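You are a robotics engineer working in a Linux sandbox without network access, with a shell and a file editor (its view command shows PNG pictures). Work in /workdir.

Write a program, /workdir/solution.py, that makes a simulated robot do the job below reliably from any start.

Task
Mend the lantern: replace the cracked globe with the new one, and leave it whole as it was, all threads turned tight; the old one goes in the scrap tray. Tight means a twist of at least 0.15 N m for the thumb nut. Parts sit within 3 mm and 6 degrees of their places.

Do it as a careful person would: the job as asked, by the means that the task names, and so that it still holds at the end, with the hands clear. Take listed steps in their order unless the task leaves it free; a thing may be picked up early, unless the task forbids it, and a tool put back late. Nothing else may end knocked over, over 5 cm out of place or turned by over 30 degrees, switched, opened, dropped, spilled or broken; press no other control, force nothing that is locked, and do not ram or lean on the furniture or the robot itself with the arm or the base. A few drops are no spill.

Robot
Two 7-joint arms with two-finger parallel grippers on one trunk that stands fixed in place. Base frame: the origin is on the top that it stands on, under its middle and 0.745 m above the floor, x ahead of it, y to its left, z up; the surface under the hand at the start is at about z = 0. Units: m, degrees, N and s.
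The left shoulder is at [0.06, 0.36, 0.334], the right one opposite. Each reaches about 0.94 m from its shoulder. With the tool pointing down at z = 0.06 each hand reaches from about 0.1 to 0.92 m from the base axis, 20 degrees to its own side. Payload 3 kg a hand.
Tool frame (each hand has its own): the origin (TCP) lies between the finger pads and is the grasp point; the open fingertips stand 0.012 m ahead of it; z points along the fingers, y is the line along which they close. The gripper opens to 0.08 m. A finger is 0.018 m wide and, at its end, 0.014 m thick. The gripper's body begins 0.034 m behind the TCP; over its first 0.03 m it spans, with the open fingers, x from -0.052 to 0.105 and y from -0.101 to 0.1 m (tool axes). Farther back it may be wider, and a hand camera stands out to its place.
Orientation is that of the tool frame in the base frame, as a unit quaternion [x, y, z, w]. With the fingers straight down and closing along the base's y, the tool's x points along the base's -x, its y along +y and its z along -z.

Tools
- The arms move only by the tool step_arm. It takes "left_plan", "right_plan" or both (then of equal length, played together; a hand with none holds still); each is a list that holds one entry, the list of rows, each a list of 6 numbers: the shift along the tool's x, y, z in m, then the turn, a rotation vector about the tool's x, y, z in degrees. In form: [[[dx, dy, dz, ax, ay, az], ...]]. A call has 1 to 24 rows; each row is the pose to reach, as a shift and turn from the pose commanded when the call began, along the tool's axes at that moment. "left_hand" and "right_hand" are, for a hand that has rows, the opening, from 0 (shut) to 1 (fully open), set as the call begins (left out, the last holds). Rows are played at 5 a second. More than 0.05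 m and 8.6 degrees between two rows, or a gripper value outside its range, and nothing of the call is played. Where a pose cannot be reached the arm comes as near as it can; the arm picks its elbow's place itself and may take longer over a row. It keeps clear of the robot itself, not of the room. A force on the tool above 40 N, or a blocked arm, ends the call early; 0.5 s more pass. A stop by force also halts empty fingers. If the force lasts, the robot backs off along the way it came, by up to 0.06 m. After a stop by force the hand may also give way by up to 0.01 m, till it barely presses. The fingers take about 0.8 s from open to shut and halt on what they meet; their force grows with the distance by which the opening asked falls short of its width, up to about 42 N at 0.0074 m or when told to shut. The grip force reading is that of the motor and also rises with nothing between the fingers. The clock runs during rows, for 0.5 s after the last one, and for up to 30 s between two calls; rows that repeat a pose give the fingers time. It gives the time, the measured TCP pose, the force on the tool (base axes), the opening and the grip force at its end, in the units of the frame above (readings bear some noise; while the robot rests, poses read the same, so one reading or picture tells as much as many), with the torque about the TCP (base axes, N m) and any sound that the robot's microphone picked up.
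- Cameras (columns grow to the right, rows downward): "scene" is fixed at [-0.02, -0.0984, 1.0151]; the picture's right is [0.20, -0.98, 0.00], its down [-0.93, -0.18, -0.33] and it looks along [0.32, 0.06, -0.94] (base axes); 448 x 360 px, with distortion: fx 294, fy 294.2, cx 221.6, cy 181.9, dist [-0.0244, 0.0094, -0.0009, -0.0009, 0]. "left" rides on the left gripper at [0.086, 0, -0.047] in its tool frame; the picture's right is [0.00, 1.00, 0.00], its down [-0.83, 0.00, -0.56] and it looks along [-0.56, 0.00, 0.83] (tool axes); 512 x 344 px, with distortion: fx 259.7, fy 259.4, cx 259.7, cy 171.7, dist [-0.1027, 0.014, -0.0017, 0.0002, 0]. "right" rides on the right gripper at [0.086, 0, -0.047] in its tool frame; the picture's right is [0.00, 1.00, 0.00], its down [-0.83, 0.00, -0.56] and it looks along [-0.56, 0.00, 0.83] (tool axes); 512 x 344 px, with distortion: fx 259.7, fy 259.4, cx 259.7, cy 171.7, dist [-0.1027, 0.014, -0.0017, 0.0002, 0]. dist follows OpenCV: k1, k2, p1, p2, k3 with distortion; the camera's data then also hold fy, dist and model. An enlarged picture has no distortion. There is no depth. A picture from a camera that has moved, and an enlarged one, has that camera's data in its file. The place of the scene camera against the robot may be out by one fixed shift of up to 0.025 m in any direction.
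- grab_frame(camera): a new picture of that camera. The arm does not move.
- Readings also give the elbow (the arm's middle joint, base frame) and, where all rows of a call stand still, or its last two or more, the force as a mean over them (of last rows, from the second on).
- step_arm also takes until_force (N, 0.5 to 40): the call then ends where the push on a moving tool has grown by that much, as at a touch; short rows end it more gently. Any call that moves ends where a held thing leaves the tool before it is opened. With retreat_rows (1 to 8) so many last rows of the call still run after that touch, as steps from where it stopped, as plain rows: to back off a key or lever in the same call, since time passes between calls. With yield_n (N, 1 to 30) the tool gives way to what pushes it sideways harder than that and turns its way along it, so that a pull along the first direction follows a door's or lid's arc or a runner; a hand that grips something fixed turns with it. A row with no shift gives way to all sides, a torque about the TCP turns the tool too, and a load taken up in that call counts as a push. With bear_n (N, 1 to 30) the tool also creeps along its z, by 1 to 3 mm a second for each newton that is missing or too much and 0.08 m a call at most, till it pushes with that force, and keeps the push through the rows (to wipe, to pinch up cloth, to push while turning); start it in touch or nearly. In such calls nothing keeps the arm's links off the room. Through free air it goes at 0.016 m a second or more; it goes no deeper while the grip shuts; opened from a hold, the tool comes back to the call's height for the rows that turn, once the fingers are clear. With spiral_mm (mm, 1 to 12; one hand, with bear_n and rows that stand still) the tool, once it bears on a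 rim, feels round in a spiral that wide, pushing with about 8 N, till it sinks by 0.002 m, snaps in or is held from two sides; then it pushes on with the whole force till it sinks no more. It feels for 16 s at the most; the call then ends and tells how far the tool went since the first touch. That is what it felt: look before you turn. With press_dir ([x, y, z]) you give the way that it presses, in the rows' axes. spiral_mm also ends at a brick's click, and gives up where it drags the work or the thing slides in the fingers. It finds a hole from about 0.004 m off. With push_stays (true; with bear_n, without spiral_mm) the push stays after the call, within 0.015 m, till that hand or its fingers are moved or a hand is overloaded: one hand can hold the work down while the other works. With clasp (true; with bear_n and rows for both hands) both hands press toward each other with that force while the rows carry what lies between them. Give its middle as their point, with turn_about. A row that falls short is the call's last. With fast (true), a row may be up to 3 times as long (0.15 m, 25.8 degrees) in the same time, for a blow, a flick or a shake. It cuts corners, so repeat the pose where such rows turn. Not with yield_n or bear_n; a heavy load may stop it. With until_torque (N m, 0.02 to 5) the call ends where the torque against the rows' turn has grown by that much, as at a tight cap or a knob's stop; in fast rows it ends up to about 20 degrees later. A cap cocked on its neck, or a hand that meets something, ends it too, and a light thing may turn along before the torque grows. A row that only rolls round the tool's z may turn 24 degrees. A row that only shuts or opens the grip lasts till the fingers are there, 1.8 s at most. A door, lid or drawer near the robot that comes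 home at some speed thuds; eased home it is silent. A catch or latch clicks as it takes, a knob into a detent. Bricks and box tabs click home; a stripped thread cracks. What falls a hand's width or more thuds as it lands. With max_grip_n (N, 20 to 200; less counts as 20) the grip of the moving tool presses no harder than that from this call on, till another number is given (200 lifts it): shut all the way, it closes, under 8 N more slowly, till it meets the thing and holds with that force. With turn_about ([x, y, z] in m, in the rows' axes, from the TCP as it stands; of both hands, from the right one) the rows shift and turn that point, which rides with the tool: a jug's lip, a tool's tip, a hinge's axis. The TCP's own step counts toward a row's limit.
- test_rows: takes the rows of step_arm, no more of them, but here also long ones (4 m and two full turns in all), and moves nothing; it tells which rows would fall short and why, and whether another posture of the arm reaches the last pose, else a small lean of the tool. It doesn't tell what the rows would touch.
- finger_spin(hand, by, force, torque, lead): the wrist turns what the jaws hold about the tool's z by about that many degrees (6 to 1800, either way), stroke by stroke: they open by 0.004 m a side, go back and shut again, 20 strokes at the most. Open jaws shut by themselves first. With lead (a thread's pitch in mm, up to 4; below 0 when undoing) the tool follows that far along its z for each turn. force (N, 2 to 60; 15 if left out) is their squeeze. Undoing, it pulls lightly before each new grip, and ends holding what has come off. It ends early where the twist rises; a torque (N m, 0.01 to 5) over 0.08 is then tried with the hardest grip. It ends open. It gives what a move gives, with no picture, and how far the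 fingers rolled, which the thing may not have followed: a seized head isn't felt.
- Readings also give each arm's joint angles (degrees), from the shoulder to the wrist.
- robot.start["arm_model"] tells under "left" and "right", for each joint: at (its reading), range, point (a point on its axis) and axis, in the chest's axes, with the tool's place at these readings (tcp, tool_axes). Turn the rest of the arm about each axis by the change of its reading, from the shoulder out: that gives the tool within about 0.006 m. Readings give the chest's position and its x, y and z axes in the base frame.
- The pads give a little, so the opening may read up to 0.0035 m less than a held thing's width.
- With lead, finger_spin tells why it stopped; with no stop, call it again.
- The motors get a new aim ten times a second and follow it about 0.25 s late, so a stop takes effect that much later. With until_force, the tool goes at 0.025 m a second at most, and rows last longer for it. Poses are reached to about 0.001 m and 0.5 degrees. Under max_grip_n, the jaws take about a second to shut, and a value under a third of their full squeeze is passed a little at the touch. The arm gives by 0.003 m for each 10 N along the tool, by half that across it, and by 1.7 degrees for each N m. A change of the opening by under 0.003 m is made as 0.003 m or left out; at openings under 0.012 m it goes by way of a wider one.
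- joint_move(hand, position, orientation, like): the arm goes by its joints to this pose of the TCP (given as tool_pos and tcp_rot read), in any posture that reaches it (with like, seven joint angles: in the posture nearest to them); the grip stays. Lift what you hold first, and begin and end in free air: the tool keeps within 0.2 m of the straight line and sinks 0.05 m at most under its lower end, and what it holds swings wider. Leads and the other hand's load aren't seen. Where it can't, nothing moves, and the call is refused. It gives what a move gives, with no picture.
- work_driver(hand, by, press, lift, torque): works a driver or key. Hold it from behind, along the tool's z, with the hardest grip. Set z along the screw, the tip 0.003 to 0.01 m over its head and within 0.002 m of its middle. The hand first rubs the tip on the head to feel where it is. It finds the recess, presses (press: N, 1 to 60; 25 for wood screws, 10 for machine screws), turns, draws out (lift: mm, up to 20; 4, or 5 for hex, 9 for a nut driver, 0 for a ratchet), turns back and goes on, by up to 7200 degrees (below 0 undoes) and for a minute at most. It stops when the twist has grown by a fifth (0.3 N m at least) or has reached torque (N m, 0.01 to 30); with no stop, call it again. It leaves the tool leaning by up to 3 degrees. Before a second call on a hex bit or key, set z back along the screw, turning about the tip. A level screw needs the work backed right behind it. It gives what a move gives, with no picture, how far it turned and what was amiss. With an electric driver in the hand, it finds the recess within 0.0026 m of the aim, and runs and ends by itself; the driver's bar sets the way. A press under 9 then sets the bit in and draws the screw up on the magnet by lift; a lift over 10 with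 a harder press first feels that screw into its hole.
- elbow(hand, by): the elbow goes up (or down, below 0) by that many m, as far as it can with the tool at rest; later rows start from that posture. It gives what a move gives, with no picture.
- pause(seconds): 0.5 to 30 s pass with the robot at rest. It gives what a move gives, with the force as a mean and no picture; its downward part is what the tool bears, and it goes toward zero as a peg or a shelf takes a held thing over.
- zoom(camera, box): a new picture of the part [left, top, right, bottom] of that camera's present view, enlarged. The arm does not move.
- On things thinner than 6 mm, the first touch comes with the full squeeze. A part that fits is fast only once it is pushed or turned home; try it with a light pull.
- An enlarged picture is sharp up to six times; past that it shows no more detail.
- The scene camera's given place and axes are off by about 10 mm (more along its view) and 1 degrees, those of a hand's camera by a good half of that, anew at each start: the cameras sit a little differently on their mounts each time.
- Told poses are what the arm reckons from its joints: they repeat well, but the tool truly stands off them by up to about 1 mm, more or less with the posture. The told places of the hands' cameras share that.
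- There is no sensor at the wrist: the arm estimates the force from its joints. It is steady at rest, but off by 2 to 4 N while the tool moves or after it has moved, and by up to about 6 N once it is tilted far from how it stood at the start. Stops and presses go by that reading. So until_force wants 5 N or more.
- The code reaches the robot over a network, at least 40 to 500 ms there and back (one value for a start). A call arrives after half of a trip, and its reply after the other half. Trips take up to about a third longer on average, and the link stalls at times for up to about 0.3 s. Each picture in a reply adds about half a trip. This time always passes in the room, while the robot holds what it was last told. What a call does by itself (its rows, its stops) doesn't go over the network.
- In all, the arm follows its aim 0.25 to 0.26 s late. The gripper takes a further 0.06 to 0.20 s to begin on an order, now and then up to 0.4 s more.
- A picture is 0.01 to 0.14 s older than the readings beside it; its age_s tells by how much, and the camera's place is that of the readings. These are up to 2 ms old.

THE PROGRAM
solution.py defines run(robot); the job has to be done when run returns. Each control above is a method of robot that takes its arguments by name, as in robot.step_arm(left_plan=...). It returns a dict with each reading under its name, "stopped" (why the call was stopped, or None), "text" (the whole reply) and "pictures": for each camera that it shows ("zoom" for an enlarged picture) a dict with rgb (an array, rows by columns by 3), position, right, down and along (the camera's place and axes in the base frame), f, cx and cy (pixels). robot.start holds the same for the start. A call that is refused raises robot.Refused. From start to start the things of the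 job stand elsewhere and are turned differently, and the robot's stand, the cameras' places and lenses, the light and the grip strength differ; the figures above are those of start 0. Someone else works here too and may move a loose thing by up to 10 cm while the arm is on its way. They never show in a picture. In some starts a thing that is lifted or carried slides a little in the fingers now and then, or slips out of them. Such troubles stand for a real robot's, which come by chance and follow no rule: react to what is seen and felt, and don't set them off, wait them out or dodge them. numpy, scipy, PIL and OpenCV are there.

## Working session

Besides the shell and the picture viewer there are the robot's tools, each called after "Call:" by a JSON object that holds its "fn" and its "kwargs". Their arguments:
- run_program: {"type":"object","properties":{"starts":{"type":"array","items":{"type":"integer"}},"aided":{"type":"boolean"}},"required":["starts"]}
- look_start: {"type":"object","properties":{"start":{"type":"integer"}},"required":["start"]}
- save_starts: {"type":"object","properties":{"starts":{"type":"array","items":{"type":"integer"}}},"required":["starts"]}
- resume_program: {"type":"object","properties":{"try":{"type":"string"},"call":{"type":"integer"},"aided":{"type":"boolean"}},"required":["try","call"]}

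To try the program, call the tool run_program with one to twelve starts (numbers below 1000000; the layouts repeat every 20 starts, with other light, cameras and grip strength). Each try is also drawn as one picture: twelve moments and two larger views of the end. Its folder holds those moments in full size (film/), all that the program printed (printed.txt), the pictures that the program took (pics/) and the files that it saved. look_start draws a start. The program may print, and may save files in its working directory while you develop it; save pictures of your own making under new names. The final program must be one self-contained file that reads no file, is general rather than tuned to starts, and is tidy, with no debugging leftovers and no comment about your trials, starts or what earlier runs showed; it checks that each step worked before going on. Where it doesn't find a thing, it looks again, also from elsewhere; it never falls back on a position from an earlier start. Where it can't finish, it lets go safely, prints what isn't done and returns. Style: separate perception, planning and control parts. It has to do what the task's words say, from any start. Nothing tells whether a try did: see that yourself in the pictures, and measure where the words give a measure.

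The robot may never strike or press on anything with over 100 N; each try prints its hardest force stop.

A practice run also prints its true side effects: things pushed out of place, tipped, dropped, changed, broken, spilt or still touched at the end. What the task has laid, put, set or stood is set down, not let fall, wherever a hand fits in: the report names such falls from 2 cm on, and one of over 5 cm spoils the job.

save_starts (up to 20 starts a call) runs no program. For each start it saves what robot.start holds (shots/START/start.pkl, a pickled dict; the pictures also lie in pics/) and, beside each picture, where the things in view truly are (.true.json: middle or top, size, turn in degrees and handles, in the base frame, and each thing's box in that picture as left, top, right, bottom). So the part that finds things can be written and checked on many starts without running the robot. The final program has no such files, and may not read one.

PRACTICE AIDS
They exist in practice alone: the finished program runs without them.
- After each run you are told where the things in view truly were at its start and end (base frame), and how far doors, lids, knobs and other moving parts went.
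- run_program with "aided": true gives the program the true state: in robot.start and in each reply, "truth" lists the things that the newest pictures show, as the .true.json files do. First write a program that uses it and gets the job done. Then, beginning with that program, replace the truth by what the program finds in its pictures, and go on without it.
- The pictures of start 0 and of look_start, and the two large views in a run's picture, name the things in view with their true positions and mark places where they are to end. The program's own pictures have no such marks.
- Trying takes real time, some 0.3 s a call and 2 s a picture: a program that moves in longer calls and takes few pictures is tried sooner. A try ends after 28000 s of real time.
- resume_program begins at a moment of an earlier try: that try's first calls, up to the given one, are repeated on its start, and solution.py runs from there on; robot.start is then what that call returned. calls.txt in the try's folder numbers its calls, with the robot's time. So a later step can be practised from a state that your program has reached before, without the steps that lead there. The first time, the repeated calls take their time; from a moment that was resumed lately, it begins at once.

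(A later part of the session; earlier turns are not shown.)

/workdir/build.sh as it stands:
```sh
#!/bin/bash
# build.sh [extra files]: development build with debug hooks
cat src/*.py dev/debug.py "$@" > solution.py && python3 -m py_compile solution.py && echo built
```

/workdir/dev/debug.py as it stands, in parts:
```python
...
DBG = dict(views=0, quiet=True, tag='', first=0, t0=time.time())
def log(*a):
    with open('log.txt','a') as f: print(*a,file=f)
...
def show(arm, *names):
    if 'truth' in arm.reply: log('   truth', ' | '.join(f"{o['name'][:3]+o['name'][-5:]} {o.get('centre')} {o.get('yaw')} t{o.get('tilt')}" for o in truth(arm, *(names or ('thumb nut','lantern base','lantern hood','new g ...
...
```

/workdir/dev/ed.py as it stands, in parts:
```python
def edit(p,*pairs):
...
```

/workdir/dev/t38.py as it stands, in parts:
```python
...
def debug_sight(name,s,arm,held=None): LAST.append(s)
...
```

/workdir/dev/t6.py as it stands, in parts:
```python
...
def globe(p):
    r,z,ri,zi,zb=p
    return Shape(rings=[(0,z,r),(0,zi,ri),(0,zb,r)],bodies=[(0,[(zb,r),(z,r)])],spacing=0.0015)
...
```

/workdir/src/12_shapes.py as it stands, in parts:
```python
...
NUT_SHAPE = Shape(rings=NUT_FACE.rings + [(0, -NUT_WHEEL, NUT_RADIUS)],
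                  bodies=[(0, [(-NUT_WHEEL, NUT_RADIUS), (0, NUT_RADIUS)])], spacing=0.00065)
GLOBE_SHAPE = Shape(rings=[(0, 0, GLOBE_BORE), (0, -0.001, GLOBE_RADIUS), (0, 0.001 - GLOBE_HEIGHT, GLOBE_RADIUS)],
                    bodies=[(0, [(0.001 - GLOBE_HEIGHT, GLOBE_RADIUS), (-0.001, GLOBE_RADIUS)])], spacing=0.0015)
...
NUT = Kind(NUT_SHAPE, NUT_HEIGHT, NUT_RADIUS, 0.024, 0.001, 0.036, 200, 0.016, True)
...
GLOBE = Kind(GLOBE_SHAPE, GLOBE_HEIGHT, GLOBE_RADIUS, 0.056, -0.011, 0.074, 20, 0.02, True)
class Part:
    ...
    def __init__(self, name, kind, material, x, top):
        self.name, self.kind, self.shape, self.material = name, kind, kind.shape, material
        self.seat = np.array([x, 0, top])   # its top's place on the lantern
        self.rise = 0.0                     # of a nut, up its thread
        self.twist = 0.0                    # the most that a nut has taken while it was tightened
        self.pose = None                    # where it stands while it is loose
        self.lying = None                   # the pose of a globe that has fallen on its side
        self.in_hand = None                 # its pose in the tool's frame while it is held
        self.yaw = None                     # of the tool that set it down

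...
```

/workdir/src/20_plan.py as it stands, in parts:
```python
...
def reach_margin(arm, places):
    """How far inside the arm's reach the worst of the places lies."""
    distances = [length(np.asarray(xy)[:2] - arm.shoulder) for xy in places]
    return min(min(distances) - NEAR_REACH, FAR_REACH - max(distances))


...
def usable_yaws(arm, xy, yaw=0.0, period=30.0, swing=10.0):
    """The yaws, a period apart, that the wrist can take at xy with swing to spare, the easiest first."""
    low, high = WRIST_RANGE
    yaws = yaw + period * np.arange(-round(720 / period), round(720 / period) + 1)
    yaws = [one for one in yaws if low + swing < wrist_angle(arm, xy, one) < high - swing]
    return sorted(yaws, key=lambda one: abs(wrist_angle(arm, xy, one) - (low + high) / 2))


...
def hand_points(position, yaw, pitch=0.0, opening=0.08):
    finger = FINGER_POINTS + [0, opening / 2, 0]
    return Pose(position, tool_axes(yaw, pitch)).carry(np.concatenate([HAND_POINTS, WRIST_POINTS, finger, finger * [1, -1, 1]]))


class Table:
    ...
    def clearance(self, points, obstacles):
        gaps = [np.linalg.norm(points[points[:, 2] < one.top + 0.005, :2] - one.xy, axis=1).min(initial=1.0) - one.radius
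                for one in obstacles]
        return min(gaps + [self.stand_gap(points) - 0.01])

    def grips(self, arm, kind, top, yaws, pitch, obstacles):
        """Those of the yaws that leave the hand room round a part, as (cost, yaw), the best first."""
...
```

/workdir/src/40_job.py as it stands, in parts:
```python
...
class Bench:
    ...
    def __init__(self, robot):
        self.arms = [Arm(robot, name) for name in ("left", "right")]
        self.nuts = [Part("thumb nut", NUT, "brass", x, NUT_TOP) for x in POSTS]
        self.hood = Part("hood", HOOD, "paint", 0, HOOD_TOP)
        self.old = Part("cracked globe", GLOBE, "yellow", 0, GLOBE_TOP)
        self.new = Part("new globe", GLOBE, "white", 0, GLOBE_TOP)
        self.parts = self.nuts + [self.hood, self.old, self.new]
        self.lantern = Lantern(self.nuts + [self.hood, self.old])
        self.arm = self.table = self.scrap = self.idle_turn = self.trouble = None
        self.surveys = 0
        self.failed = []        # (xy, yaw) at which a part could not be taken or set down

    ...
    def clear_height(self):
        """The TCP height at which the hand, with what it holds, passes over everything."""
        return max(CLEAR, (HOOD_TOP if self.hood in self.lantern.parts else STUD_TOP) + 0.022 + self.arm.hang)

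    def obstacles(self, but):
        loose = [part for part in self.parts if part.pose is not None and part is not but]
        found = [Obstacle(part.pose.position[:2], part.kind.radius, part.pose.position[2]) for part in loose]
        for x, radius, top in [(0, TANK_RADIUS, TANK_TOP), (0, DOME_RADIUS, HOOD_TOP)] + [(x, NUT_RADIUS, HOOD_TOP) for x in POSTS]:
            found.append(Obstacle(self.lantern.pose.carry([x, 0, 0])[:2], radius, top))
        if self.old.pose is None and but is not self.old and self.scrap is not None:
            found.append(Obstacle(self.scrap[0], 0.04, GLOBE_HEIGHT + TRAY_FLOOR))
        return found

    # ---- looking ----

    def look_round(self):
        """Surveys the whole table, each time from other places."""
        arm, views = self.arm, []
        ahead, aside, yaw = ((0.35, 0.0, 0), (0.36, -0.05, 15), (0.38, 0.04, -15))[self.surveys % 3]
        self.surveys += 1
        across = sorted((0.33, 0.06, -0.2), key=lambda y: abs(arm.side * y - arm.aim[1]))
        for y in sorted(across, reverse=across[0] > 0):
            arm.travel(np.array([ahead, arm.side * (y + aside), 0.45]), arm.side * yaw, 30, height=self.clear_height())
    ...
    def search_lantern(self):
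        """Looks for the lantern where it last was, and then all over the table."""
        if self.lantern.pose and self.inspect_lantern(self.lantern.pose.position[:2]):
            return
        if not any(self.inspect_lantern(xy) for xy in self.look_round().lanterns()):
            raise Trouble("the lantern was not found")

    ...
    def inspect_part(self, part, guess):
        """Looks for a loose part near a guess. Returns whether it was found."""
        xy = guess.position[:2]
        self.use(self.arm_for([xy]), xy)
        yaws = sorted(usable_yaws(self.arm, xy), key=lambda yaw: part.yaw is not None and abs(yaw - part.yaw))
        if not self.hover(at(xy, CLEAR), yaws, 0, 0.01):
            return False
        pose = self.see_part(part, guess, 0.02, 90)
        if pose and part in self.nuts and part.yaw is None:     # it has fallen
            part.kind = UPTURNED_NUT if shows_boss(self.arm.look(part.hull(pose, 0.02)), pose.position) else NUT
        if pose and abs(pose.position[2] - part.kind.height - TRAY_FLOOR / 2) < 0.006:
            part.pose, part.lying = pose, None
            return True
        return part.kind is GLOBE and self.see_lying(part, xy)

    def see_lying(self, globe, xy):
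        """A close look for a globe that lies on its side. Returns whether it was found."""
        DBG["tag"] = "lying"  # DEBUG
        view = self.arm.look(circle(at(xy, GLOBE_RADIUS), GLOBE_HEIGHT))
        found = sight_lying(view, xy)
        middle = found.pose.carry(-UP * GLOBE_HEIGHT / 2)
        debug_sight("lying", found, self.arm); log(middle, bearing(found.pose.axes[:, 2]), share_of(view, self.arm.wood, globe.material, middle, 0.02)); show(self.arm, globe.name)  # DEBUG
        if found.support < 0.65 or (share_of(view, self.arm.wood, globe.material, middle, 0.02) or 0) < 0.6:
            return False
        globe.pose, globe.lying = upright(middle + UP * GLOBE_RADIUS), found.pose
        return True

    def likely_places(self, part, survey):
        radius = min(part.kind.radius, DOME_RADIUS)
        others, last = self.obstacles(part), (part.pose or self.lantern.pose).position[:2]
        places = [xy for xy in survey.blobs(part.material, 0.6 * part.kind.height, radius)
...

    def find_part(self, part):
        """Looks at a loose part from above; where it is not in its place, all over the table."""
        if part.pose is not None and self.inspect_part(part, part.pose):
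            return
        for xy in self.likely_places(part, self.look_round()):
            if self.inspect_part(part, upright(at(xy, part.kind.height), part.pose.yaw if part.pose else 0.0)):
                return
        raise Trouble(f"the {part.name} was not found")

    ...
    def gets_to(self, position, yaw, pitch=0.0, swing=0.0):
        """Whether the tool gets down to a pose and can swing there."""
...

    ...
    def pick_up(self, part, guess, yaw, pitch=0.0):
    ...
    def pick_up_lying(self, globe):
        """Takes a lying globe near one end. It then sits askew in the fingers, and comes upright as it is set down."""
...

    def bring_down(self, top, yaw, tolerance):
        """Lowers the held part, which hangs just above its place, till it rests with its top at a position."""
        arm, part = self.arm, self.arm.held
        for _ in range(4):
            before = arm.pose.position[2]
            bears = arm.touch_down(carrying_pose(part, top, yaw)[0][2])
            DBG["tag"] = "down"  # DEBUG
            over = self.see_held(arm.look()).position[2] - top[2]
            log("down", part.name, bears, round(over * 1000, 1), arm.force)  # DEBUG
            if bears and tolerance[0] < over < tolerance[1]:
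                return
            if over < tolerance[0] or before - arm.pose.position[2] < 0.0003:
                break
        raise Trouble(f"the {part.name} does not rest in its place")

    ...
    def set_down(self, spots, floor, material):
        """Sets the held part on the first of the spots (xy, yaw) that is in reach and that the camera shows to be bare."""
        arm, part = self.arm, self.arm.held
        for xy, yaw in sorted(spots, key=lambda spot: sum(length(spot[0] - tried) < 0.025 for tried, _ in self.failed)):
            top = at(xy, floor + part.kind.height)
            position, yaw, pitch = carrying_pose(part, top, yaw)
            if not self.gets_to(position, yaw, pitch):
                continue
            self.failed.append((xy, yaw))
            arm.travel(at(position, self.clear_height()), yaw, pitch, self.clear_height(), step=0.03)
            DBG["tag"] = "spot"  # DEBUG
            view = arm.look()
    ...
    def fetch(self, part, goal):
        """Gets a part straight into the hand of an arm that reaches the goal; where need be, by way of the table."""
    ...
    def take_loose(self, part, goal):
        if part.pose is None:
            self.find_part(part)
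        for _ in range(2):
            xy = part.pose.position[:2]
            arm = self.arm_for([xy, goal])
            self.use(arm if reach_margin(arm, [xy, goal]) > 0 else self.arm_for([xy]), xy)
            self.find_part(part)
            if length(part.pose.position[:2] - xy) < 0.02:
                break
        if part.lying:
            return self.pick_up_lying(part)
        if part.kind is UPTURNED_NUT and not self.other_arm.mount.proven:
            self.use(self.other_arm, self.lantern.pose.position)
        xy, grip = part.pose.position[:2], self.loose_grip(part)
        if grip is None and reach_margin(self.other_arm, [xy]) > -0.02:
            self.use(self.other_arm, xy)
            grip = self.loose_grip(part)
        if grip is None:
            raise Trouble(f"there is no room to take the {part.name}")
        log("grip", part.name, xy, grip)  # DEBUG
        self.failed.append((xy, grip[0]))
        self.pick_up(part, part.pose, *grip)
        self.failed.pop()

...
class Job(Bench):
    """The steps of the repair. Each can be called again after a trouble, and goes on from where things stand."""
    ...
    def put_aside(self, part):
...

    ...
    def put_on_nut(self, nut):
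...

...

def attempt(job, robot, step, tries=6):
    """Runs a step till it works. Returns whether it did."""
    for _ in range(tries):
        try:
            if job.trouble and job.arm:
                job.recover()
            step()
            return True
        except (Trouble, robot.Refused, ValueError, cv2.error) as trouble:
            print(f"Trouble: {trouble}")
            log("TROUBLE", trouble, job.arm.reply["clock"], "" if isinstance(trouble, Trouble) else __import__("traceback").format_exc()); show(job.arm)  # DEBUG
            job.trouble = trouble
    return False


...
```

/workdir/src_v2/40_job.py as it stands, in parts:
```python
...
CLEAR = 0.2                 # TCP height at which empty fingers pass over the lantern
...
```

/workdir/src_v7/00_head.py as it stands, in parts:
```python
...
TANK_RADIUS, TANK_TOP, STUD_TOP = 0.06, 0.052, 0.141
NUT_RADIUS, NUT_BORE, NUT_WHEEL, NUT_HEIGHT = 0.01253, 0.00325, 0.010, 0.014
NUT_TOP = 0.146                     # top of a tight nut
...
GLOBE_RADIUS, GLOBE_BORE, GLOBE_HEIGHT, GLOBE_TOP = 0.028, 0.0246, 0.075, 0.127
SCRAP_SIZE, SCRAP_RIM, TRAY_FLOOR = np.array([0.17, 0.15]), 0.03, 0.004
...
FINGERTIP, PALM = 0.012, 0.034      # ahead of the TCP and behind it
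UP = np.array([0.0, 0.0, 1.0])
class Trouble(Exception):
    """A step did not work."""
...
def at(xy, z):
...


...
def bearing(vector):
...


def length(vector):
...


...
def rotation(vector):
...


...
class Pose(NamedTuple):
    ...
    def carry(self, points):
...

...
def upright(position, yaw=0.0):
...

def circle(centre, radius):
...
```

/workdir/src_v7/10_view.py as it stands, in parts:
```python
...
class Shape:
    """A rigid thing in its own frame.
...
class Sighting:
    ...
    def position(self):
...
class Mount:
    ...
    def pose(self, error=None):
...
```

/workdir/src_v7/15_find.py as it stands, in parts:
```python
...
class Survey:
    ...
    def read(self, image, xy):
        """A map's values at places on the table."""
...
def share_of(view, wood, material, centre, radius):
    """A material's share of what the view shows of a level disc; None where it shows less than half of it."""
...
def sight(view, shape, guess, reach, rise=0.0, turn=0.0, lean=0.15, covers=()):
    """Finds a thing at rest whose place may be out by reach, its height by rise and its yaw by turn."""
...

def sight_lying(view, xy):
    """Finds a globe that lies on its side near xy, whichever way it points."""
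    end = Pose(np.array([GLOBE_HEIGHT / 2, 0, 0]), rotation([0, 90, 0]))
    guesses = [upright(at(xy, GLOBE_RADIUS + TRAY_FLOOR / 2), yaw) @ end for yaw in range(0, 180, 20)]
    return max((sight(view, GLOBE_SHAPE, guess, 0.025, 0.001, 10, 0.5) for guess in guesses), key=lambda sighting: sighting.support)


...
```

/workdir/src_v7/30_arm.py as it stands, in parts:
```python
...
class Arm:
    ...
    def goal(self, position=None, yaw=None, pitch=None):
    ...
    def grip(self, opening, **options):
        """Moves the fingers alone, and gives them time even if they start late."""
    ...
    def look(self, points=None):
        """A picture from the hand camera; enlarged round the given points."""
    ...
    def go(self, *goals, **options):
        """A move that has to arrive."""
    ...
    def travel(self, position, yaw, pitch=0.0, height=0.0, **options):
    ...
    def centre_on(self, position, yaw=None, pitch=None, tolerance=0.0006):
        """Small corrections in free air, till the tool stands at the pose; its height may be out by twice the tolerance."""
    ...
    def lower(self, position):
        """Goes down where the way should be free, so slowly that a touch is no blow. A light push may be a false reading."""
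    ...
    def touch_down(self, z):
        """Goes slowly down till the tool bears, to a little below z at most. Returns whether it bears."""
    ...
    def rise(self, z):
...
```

```bash
cd /workdir && python3 - <<'P'
from dev.ed import edit
edit('src/00_head.py',("NUT_RADIUS, NUT_BORE, NUT_WHEEL, NUT_HEIGHT = 0.01253, 0.00325, 0.010, 0.014","NUT_RADIUS, NUT_BORE, NUT_BOSS, NUT_WHEEL, NUT_HEIGHT = 0.01253, 0.00325, 0.0065, 0.010, 0.014"))
edit('src/12_shapes.py',
("""GLOBE_SHAPE = Shape(""","""NUT_SIDE = Shape(rings=[(0, 0, NUT_RADIUS), (0, -NUT_WHEEL, NUT_RADIUS), (0, -NUT_HEIGHT, NUT_BOSS)],
                 bodies=NUT_SHAPE.profiles + [(0, [(-NUT_HEIGHT, NUT_BOSS), (-NUT_WHEEL, NUT_BOSS)])], spacing=0.00065)
GLOBE_SHAPE = Shape("""))
edit('src/15_find.py',
('''def sight_lying(view, xy):
    """Finds a globe that lies on its side near xy, whichever way it points."""
    end = Pose(np.array([GLOBE_HEIGHT / 2, 0, 0]), rotation([0, 90, 0]))
    guesses = [upright(at(xy, GLOBE_RADIUS + TRAY_FLOOR / 2), yaw) @ end for yaw in range(0, 180, 20)]
    return max((sight(view, GLOBE_SHAPE, guess, 0.025, 0.001, 10, 0.5) for guess in guesses), key=lambda sighting: sighting.support)
''','''def sight_lying(view, kind, xy):
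    """Finds a globe or a nut that lies on its side near xy, whichever way it points."""
    shape, period = (GLOBE_SHAPE, 180) if kind is GLOBE else (NUT_SIDE, 360)
    end = Pose(np.array([kind.height / 2, 0, 0]), rotation([0, 90, 0]))
    guesses = [upright(at(xy, kind.radius + TRAY_FLOOR / 2), yaw) @ end for yaw in range(0, period, 20)]
    return max((sight(view, shape, guess, 0.025, 0.001, 10, 0.5) for guess in guesses), key=lambda sighting: sighting.support)
'''))
edit('src/12_shapes.py',("# the pose of a globe that has fallen on its side","# the pose of a globe or a nut that has fallen on its side"))
edit('src/40_job.py',
("        return part.kind is GLOBE and self.see_lying(part, xy)","        return part.kind.round and self.see_lying(part, xy)"),
('''    def see_lying(self, globe, xy):
        """A close look for a globe that lies on its side. Returns whether it was found."""
        DBG["tag"] = "lying"  # DEBUG
        view = self.arm.look(circle(at(xy, GLOBE_RADIUS), GLOBE_HEIGHT))
        found = sight_lying(view, xy)
        middle = found.pose.carry(-UP * GLOBE_HEIGHT / 2)
        debug_sight("lying", found, self.arm); log(middle, bearing(found.pose.axes[:, 2]), share_of(view, self.arm.wood, globe.material, middle, 0.02)); show(self.arm, globe.name)  # DEBUG
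        if found.support < 0.65 or (share_of(view, self.arm.wood, globe.material, middle, 0.02) or 0) < 0.6:
            return False
        globe.pose, globe.lying = upright(middle + UP * GLOBE_RADIUS), found.pose
        return True
''','''    def see_lying(self, part, xy):
        """A close look for a round part that lies on its side. Returns whether it was found."""
        DBG["tag"] = "lying"  # DEBUG
        kind = part.kind
        view = self.arm.look(circle(at(xy, kind.radius), kind.height / 2 + 0.035))
        found = sight_lying(view, kind, xy)
        middle = found.pose.carry(-UP * kind.height / 2)
        debug_sight("lying", found, self.arm); log(middle, bearing(found.pose.axes[:, 2]), share_of(view, self.arm.wood, part.material, middle, kind.height / 4)); show(self.arm, part.name)  # DEBUG
        if found.support < 0.6 or (share_of(view, self.arm.wood, part.material, middle, kind.height / 4) or 0) < 0.6:
            return False
        part.pose, part.lying = upright(middle + UP * kind.radius), found.pose
        return True
'''),
('''        for xy in self.likely_places(part, self.look_round()):
            if self.inspect_part(part, upright(at(xy, part.kind.height), part.pose.yaw if part.pose else 0.0)):
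                return
''','''        for xy in sorted(self.likely_places(part, self.look_round()), key=self.failures):
            self.failed.append((xy, 0.0))
            if self.inspect_part(part, upright(at(xy, part.kind.height), part.pose.yaw if part.pose else 0.0)):
                self.failed.pop()
                return
'''),
("sorted(spots, key=lambda spot: sum(length(spot[0] - tried) < 0.025 for tried, _ in self.failed))","sorted(spots, key=lambda spot: self.failures(spot[0]))"),
('''    # ---- looking ----
''','''    def failures(self, xy):
        return sum(length(xy - tried) < 0.025 for tried, _ in self.failed)

    # ---- looking ----
'''),
("at which a part could not be taken or set down","at which a part could not be found, taken or set down"),
('''        if part.lying:
            return self.pick_up_lying(part)
''','''        if part.lying and part.kind is GLOBE:
            return self.pick_up_lying(part)
        if part.lying:
            self.tip_over(part)
'''),
('''    def bring_down(self, top''','''    def tip_over(self, nut):
        """Pushes a nut that stands on its rim with the inside of a finger, so that it comes to rest on its boss."""
        arm, top = self.arm, nut.pose.position
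        yaws = usable_yaws(arm, top, bearing(nut.lying.axes[:, 2]) + 90, 180)
        yaws = [yaw for _, yaw in self.table.grips(arm, NUT, top, yaws, 0.0, self.obstacles(nut)) if self.gets_to(top, yaw)]
        if not yaws:
            raise Trouble("there is no room to tip the nut over")
        arm.travel(at(top, CLEAR), yaws[0], 0.0, CLEAR, opening=NUT.opening)
        arm.lower(top + UP * 0.05)
        if not self.see_lying(nut, top[:2]):
            raise Trouble("the thumb nut is not where it just was")
        face, way = nut.lying.position, -nut.lying.axes[:, 2]
        start = face + way * (NUT.opening / 2 - 0.005) + UP * (NUT_RADIUS / 2 + FINGERTIP)
        arm.centre_on(at(start, arm.aim[2]), tolerance=0.002)
        arm.lower(start)
        show(arm, "thumb nut")  # DEBUG
        arm.go(arm.goal(start + way * 0.017 + UP * 0.004), step=0.002)
        arm.rise(CLEAR)
        nut.pose, nut.yaw = upright(at(face + way * (NUT_WHEEL + NUT_RADIUS), NUT_HEIGHT)), None
        self.find_part(nut)
        log("tipped", nut.pose.position, nut.kind is NUT, nut.lying); show(arm, "thumb nut")  # DEBUG
        if nut.lying:
            raise Trouble("the thumb nut still stands on its rim")

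    def bring_down(self, top'''),
("def attempt(job, robot, step, tries=6):","def attempt(job, robot, step, tries=8):"),
)
P
cat > dev/e17.py <<'E'

def run(robot):
    """Resumed after a nut has landed on its rim; then sets it on its rim again on purpose."""
    robot.start['pictures']={n:robot.grab_frame(camera=n)['pictures'][n] for n in('left','right')}
    job=Job(robot); rng=np.random.default_rng(SEED)
    job.lantern.parts=[job.nuts[0],job.hood,job.new]; job.arm=job.arms[0]; job.idle_turn=55
    job.nuts[0].rise=0.0005; nut=job.nuts[1]
    job.arm.rise(0.3); job.search_lantern()
    job.old.pose=upright([0.309,-0.391,0.079]); nut.pose=upright([0.445,0.335,0.014])
    home=job.lantern.pose.position[:2]
    for n in range(ROUNDS):
        ok=attempt(job,robot,lambda: job.fetch(nut,job.lantern.pose.position),5)
        log('FETCHED',n,ok,job.arm.reply['clock'])
        if not ok or not attempt(job,robot,job.park,3): return
        try:
            arm=job.arm; job.find_part(nut); job.pick_up(nut,nut.pose,nut.yaw,-20)
            for k in range(2000):
                xy=rng.uniform([0.15,-0.1],[0.45,0.35]); yaw=rng.choice(usable_yaws(arm,xy))+rng.uniform(-15,15); pos=at(xy,0.05)
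                if job.table.survey.read(job.table.even,xy)<0.07 or length(xy-home)<0.14 or reach_margin(arm,[xy])<0: continue
                if job.table.clearance(hand_points(pos,yaw,62),job.obstacles(nut))>0.01 and job.gets_to(pos,yaw,62): break
            arm.travel(at(pos,job.clear_height()),yaw,62,job.clear_height()); arm.lower(pos); arm.touch_down(0.018)
            log('release at',arm.pose.position)
            arm.held=None; arm.grip(0.05); arm.rise(0.24); arm.travel(arm.aim,arm.yaw,0)
            arm.reply=robot.pause(seconds=3); log('DROPPED',xy)
            nut.pose,nut.yaw=upright(at(xy,0.014)),None
        except Trouble as t:
            log('test trouble',t); job.trouble=t
    attempt(job,robot,lambda: job.put_on_nut(nut))
SEED,ROUNDS=1,6
E
./build.sh dev/e17.py
```

```text
built
```

Call:
{"fn": "resume_program", "kwargs": {"try": "050_start424", "call": 652, "aided": true}}

```text
start 424: the program crashed; ended at 1273 s after 63 calls; force stops 0; side effects: none; picture: runs/051_start424/film.png
truly, at the start (base frame, m): lantern base middle [0.206, -0.2, 0.071], turned -55.0 degrees; new globe middle [0.258, 0.1, 0.042], turned 72.0 degrees; lantern hood middle [0.206, -0.2, 0.143], turned -55.0 degrees; thumb nut middle [0.179, -0.161, 0.139], turned -55.0 degrees; thumb nut middle [0.233, -0.24, 0.139], turned -55.0 degrees; cracked globe middle [0.206, -0.2, 0.09], turned -55.0 degrees; scrap tray top [0.291, -0.405, 0.004], turned -105.0 degrees; leaflet middle [0.537, -0.245, 0.133], turned -83.0 degrees; scrap tray middle [0.291, -0.405, 0.015], turned -105.0 degrees; blue pyjama shorts middle [0.846, -0.201, 0.034], its own corners (two of the hem, then the upper outer ends) [[0.892, -0.211, 0.001], [0.883, -0.082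, 0.001], [0.779, -0.083, 0.006], [0.753, -0.231, 0.002]], the middle of its top edge [0.826, -0.125, 0.001], 18% lying open
truly, at the end (base frame, m): lantern base middle [0.211, -0.203, 0.071], turned -56.0 degrees; new globe middle [0.211, -0.203, 0.09], turned 106.0 degrees; lantern hood middle [0.211, -0.202, 0.143], turned -55.0 degrees; thumb nut middle [0.431, 0.143, 0.007], turned -135.0 degrees; thumb nut middle [0.238, -0.243, 0.14], turned -107.0 degrees; cracked globe middle [0.309, -0.391, 0.042], turned -120.0 degrees; scrap tray top [0.291, -0.405, 0.004], turned -105.0 degrees; parts tray middle [0.243, 0.104, 0.008], turned -99.0 degrees; small tier middle [0.33, -0.67, 0.013], turned -93.0 degrees; leaflet middle [0.537, -0.245, 0.133], turned -83.0 degrees
Trouble: the thumb nut slipped out of the fingers
Traceback (most recent call last):
  File "solution.py", line 1950, in run
    if not ok or not attempt(job,robot,job.park,3): return
                     ~~~~~~~^^^^^^^^^^^^^^^^^^^^^^
  File "solution.py", line 1881, in attempt
    step()
    ~~~~^^
  File "solution.py", line 1494, in park
    spots = self.table.resting_spots([self.arm, *arms], part.kind, pitch_in_hand(part), home, obstacles)
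                                                        ^^^^^^^^^
AttributeError: 'NoneType' object has no attribute 'kind'
```

```bash
cd /workdir; cut -c1-240 runs/051_start424/log.txt | tail -50
```

```text
   scores [0.65 0.18]
  #4 [1164] lantern? sup 0.82 [ 210.2 -193.2   -2.1] yaw -57.1 tilt 0.8 
calibrate 0.82 [ 0.0034  0.0029  0.0007 -0.816   0.4101  0.2344] [ 0.2122 -0.2022 -0.    ] -55.65454764539886 0.0002934600682090836
calibrate 0.72 [ 0.0027  0.003   0.0008 -0.8969  0.4507  0.2926] [ 0.2117 -0.2025 -0.    ] -55.68892083814545 0.0003059866221090322
calibrate 0.83 [ 0.0031  0.0034  0.001  -0.8252  0.2404  0.5967] [ 0.2115 -0.2027 -0.    ] -55.99786235928025 0.0003291953826055037
  #8 [1186] thumb nut sup 0.42 [446.1 331.4   7. ] yaw -0.0 tilt 0.0 
  #9 [1186] lying sup 0.80 [440.4 334.6  13.6] yaw 4.1 tilt 90.3 
[0.4474 0.3351 0.0136] -175.86905083143114 1.0
   truth thub nut [0.447, 0.334, 0.013] -86.0 t90 | thub nut [0.238, -0.243, 0.14] -107.0 t0
  #10 [1206] lying sup 0.84 [439.9 334.9  13.1] yaw -176.3 tilt 90.0 
[0.4469 0.3353 0.0131] -176.25119379238487 1.0
   truth thub nut [0.447, 0.334, 0.013] -86.0 t90 | thub nut [0.238, -0.243, 0.14] -107.0 t0
   truth thub nut [0.447, 0.334, 0.013] -86.0 t90 | thub nut [0.238, -0.243, 0.14] -107.0 t0
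  #11 [1224] thumb nut sup 0.89 [464.2 335.6  13.7] yaw -0.0 tilt 0.0 
boss 0.005329513
tipped [0.4642 0.3356 0.0137] True None
   truth thub nut [0.464, 0.336, 0.007] -40.0 t0 | thub nut [0.238, -0.243, 0.14] -107.0 t0
grip thumb nut [0.4642 0.3356] (np.float64(0.0), 0.0)
  #13 [1242] thumb nut sup 0.85 [463.3 335.9  13.9] yaw -0.0 tilt 0.1 
gripped 0.0237 [ 2.  -0.8  1.9] 1251.5
pull thumb nut [ 0.9 -1.2 -3.1] 0.0237
pull thumb nut [ 0.8 -0.8 -3.4] 0.0237
FETCHED 0 True 1257.0
  #14 [1261] held thumb nut sup 1.00 [429.8 144.3 200. ] yaw -89.9 tilt 0.3 in hand [-0.3 -0.1  1.2] pitch 0.3 gap 0.0237
spot [0.43  0.144] -90.0 1.0
  ~[1268.3] l [0.4302 0.1441 0.1413] yaw -90 err [ 0.2 -0.4  0.2] F [1.9, -0.6, 1.9] Tz -0.09 gap 0.0 q7 -60.1 stopped in row 24 (left hand): the held thing left the tool; the commanded pose is now the measured one {'heard': 'thud'}
TROUBLE the thumb nut slipped out of the fingers 1268.3 
   truth lan base [0.211, -0.203, 0.071] -56.0 t0 | newglobe [0.211, -0.203, 0.09] 106.0 t0 | lan hood [0.211, -0.202, 0.143] -55.0 t0 | thub nut [0.431, 0.143, 0.007] -135.0 t0 | thub nut [0.238, -0.243, 0.14] -107.0 t0 | craglobe [0.309, 
```

```bash
cd /workdir && python3 - <<'P'
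from dev.ed import edit
edit('dev/e17.py',("attempt(job,robot,job.park,3)","attempt(job,robot,lambda: job.put_aside(nut),4)"))
P
./build.sh dev/e17.py
```

```text
built
```

Call:
{"fn": "resume_program", "kwargs": {"try": "050_start424", "call": 652, "aided": true}}

```text
start 424: the program ran to its end; ended at 2647 s after 683 calls; force stops 0; side effects: none; picture: runs/052_start424/film.png
truly, at the start (base frame, m): lantern base middle [0.206, -0.2, 0.071], turned -55.0 degrees; new globe middle [0.258, 0.1, 0.042], turned 72.0 degrees; lantern hood middle [0.206, -0.2, 0.143], turned -55.0 degrees; thumb nut middle [0.179, -0.161, 0.139], turned -55.0 degrees; thumb nut middle [0.233, -0.24, 0.139], turned -55.0 degrees; cracked globe middle [0.206, -0.2, 0.09], turned -55.0 degrees; scrap tray top [0.291, -0.405, 0.004], turned -105.0 degrees; leaflet middle [0.537, -0.245, 0.133], turned -83.0 degrees; scrap tray middle [0.291, -0.405, 0.015], turned -105.0 degrees; blue pyjama shorts middle [0.846, -0.201, 0.034], its own corners (two of the hem, then the upper outer ends) [[0.892, -0.211, 0.001], [0.883, -0.082, 0.001], [0.779, -0.083, 0.006], [0.753, -0.231, 0.002]], the middle of its top edge [0.826, -0.125, 0.001], 18% lying open
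truly, at the end (base frame, m): lantern base middle [0.208, -0.2, 0.071], turned -56.0 degrees; new globe middle [0.208, -0.2, 0.09], turned 105.0 degrees; lantern hood middle [0.208, -0.2, 0.143], turned -56.0 degrees; thumb nut middle [0.181, -0.16, 0.139], turned 39.0 degrees; thumb nut middle [0.235, -0.239, 0.14], turned -108.0 degrees; cracked globe middle [0.309, -0.391, 0.042], turned -120.0 degrees; scrap tray top [0.291, -0.405, 0.004], turned -105.0 degrees; scrap tray middle [0.291, -0.405, 0.015], turned -105.0 degrees; parts tray middle [0.243, 0.104, 0.008], turned -99.0 degrees; small tier middle [0.33, -0.67, 0.013], turned -93.0 degrees; leaflet middle [0.537, -0.245, 0.133], turned -83.0 degrees
```

```bash
cd /workdir; grep -n "lying\|tipped\|DROPPED\|FETCHED\|TROUBLE\|test trouble\|release at\|hand over\|boss\|thumb nut sup\|truth thub\|^\[0" runs/052_start424/log.txt | grep -v held | cut -c1-150 | head -120
```

```text
6:  #8 [1186] thumb nut sup 0.38 [445.3 331.5   9.3] yaw 0.0 tilt 0.0 
7:  #9 [1186] lying sup 0.78 [440.  333.7  13.4] yaw 4.0 tilt 90.1 
8:[0.447  0.3342 0.0134] -175.94885018510817 1.0
9:   truth thub nut [0.238, -0.243, 0.14] -107.0 t0
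10:  #10 [1206] lying sup 0.79 [440.  334.3  12.8] yaw 3.9 tilt 90.1 
11:[0.447  0.3348 0.0128] -175.9941534280192 1.0
12:   truth thub nut [0.447, 0.334, 0.013] -86.0 t90 | thub nut [0.238, -0.243, 0.14] -107.0 t0
13:   truth thub nut [0.447, 0.334, 0.013] -86.0 t90 | thub nut [0.238, -0.243, 0.14] -107.0 t0
14:  #11 [1223] thumb nut sup 0.91 [464.2 335.2  13.4] yaw -0.0 tilt 0.0 
15:boss 0.005241227
16:tipped [0.4642 0.3352 0.0134] True None
17:   truth thub nut [0.464, 0.336, 0.007] -41.0 t0 | thub nut [0.238, -0.243, 0.14] -107.0 t0
19:  #13 [1240] thumb nut sup 0.86 [464.  336.   14.2] yaw -0.0 tilt 0.1 
23:FETCHED 0 True 1252.6
29:  #16 [1282] thumb nut sup 0.92 [429.8 144.1  14.2] yaw -59.9 tilt 0.1 
30:  #17 [1286] thumb nut sup 0.86 [430.5 143.7  13.5] yaw -59.9 tilt 0.0 
31:  #18 [1302] thumb nut sup 0.89 [430.1 144.3  14.1] yaw -59.9 tilt 0.2 
37:release at [0.2626 0.0897 0.0287]
38:DROPPED [0.2629 0.0894]
39:  #19 [1360] thumb nut sup 0.35 [257.6  83.9  14.4] yaw 0.0 tilt 0.0 
40:  #20 [1360] lying sup 0.69 [260.7  86.4  15.4] yaw -175.0 tilt 90.1 
41:[0.2537 0.0858 0.0154] 4.6717899386679935 1.0
42:   truth thub nut [0.254, 0.086, 0.017] -85.0 t90 | thub nut [0.238, -0.243, 0.14] -107.0 t0
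43:  #21 [1379] lying sup 0.72 [260.5  87.3  16.7] yaw 4.8 tilt 89.8 
44:[0.2536 0.0868 0.0167] 4.660188559364052 1.0
45:   truth thub nut [0.254, 0.086, 0.017] -85.0 t90 | thub nut [0.238, -0.243, 0.14] -107.0 t0
46:   truth thub nut [0.254, 0.086, 0.017] -85.0 t90 | thub nut [0.238, -0.243, 0.14] -107.0 t0
47:  #22 [1396] thumb nut sup 0.86 [233.6  83.9  17.3] yaw 0.0 tilt 0.0 
48:boss 0.004849434
49:tipped [0.2336 0.0839 0.0173] True None
50:   truth thub nut [0.233, 0.084, 0.011] -10.0 t0 | thub nut [0.238, -0.243, 0.14] -107.0 t0
52:  #24 [1412] thumb nut sup 0.93 [233.2  84.8  18.1] yaw 0.0 tilt 0.1 
56:FETCHED 1 True 1425.2
62:  #27 [1455] thumb nut sup 0.89 [428.5 144.1  13.8] yaw -0.1 tilt 0.0 
63:  #28 [1458] thumb nut sup 0.88 [429.2 143.8  13.6] yaw -0.1 tilt 0.0 
64:  #29 [1475] thumb nut sup 0.25 [427.2 144.7  11.4] yaw -0.1 tilt 0.0 
65:test trouble the thumb nut is not where it just was
66:  #30 [1483] thumb nut sup 0.32 [429.1 144.2  14.6] yaw -0.1 tilt 0.0 
67:  #31 [1483] lying sup 0.37 [411.7 135.5  13.9] yaw 168.2 tilt 90.3 
68:[0.4049 0.1369 0.0139] -11.963355720956256 0.0
69:   truth thub nut [0.444, 0.083, 0.007] -12.0 t0 | thub nut [0.238, -0.243, 0.14] -107.0 t0
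71:  #35 [1502] thumb nut sup 0.86 [444.2  82.9  13.4] yaw -0.1 tilt 0.0 
72:  #36 [1504] thumb nut sup 0.91 [444.   83.   13.5] yaw -0.1 tilt 0.0 
74:  #37 [1520] thumb nut sup 0.89 [443.9  83.3  14.1] yaw -0.1 tilt 0.0 
78:FETCHED 2 True 1533.4
84:  #40 [1562] thumb nut sup 0.90 [445.6 159.2  14.2] yaw 30.0 tilt 0.1 
85:  #41 [1566] thumb nut sup 0.86 [446.2 158.8  13.7] yaw 30.0 tilt 0.0 
86:  #42 [1582] thumb nut sup 0.89 [446.2 158.9  13.8] yaw 30.0 tilt 0.2 
91:release at [0.2599 0.1027 0.0285]
92:DROPPED [0.2595 0.1018]
93:  #43 [1637] thumb nut sup 0.75 [272.6 117.8  13.4] yaw 0.0 tilt 0.0 
94:boss 0.038485
95:  #45 [1640] thumb nut sup 0.81 [272.5 117.9  13.4] yaw 0.0 tilt 0.0 
96:boss 0.047726925
102:  #52 [1685] thumb nut sup 0.77 [272.5 118.1  13.1] yaw 0.0 tilt 0.1 
107:hand over True 0.0237 [-2.1  1.   4.3] [-0.0009 -0.      0.0004]
108:   truth thub nut [0.455, -0.045, 0.47] 179.0 t90 | thub nut [0.238, -0.243, 0.14] -107.0 t0
109:FETCHED 3 True 1742.2
115:  #55 [1773] thumb nut sup 0.87 [445.9 160.6  13.3] yaw -150.2 tilt 0.1 
116:  #56 [1776] thumb nut sup 0.86 [446.  160.1  13.3] yaw -150.2 tilt 0.0 
117:  #57 [1793] thumb nut sup 0.88 [445.6 160.8  14. ] yaw -150.2 tilt 0.2 
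122:release at [0.2422 0.0776 0.0286]
123:DROPPED [0.2427 0.078 ]
124:  #58 [1851] thumb nut sup 0.79 [255.5  80.3  13.3] yaw -0.0 tilt 0.0 
125:boss 0.059685525
127:  #60 [1868] thumb nut sup 0.75 [255.1  80.9  14.1] yaw 0.0 tilt 0.1 
132:hand over True 0.024 [-1.5 -2.6  2.2] [ 0.0001 -0.0001  0.0017]
133:   truth thub nut [0.456, 0.044, 0.47] -179.0 t90 | thub nut [0.238, -0.243, 0.14] -107.0 t0
139:  #63 [1954] thumb nut sup 0.87 [445.9 160.1  13. ] yaw 89.5 tilt 0.1 
140:  #64 [1971] thumb nut sup 0.91 [445.3 160.6  14. ] yaw 89.5 tilt 0.0 
142:  #65 [1987] thumb nut sup 0.84 [445.4 159.7  13.7] yaw 89.5 tilt 0.0 
146:FETCHED 4 True 2000.9
152:  #68 [2033] thumb nut sup 0.85 [445.9 159.9  14.1] yaw -30.9 tilt 0.0 
153:  #69 [2038] thumb nut sup 0.88 [446.  159.8  13.4] yaw -30.9 tilt 0.0 
154:  #70 [2054] thumb nut sup 0.85 [445.7 160.2  14.2] yaw -30.9 tilt 0.1 
161:release at [0.3936 0.3403 0.0247]
162:DROPPED [0.3937 0.3408]
163:  #71 [2109] thumb nut sup 0.38 [384.4 317.2  25.1] yaw 0.0 tilt 0.0 
164:  #72 [2109] lying sup 0.75 [386.7 309.8  15.1] yaw -7.8 tilt 89.7 
165:[0.3798 0.3107 0.015 ] -7.7253827156643755 1.0
166:   truth thub nut [0.38, 0.309, 0.013] 83.0 t90 | thub nut [0.238, -0.243, 0.14] -107.0 t0
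167:  #73 [2117] thumb nut sup 0.32 [383.8 313.   26.6] yaw -0.0 tilt 0.0 
168:  #74 [2117] lying sup 0.75 [387.4 309.   13.9] yaw -7.7 tilt 89.8 
169:[0.3805 0.3099 0.0138] -7.595556363653019 1.0
170:   truth thub nut [0.38, 0.309, 0.013] 83.0 t90 | thub nut [0.238, -0.243, 0.14] -107.0 t0
171:  #75 [2138] lying sup 0.73 [386.9 308.6  13.7] yaw -7.5 tilt 89.9 
172:[0.38   0.3095 0.0137] -7.556118485003711 1.0
173:   truth thub nut [0.38, 0.309, 0.013] 83.0 t90 | thub nut [0.238, -0.243, 0.14] -107.0 t0
174:   truth thub nut [0.38, 0.309, 0.013] 83.0 t90 | thub nut [0.238, -0.243, 0.14] -107.0 t0
175:  #76 [2169] thumb nut sup 0.88 [362.5 309.5  12.9] yaw 0.0 tilt 0.0 
176:boss 0.0028364777
177:tipped [0.3625 0.3095 0.0129] True None
178:   truth thub nut [0.363, 0.309, 0.007] 98.0 t0 | thub nut [0.238, -0.243, 0.14] -107.0 t0
180:  #78 [2186] thumb nut sup 0.90 [363.4 310.1  13. ] yaw -0.0 tilt 0.1 
189:  #81 [2228] thumb nut sup 0.89 [445.9 159.9  13.1] yaw -29.7 tilt 0.1 
190:  #82 [2243] thumb nut sup 0.87 [445.3 159.7  14.1] yaw -29.7 tilt 0.0 
192:  #83 [2260] thumb nut sup 0.79 [445.5 159.3  13.8] yaw -29.7 tilt 0.0 
196:FETCHED 5 True 2272.5
202:  #86 [2304] thumb nut sup 0.81 [446.9 160.   14.2] yaw -150.1 tilt 0.0 
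203:  #87 [2308] thumb nut sup 0.90 [447.6 159.2  13.4] yaw -150.1 tilt 0.0 
204:  #88 [2324] thumb nut sup 0.84 [447.3 160.1  13.9] yaw -150.1 tilt 0.2 
210:release at [0.3912 0.3003 0.0244]
211:DROPPED [0.3909 0.2997]
212:  #89 [2378] thumb nut sup 0.32 [390.5 305.4  15.7] yaw 0.0 tilt 0.0 
213:  #90 [2378] lying sup 0.72 [389.3 311.4  13.2] yaw -78.2 tilt 90.2 
214:[0.3908 0.3045 0.0133] 101.8798532632211 1.0
215:   truth thub nut [0.39, 0.308, 0.013] 12.0 t90 | thub nut [0.238, -0.243, 0.14] -107.0 t0
216:  #91 [2400] lying sup 0.72 [391.3 301.5  13. ] yaw 102.2 tilt 90.5 
217:[0.3898 0.3084 0.013 ] -77.82336425228536 1.0
218:   truth thub nut [0.39, 0.308, 0.013] 12.0 t90 | thub nut [0.238, -0.243, 0.14] -107.0 t0
219:   truth thub nut [0.39, 0.308, 0.013] 12.0 t90 | thub nut [0.238, -0.243, 0.14] -107.0 t0
220:  #92 [2420] thumb nut sup 0.86 [386.2 325.9  13.8] yaw 0.0 tilt 0.0 
221:boss 0.005898057
222:tipped [0.3862 0.3259 0.0138] True None
223:   truth thub nut [0.386, 0.326, 0.007] -67.0 t0 | thub nut [0.238, -0.243, 0.14] -107.0 t0
225:  #94 [2437] thumb nut sup 0.90 [385.4 326.1  14.1] yaw 0.0 tilt 0.0 
235:  #98 [2477] thumb nut sup 0.80 [ 184.  -162.3  152.5] yaw -56.0 tilt 0.0 
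```

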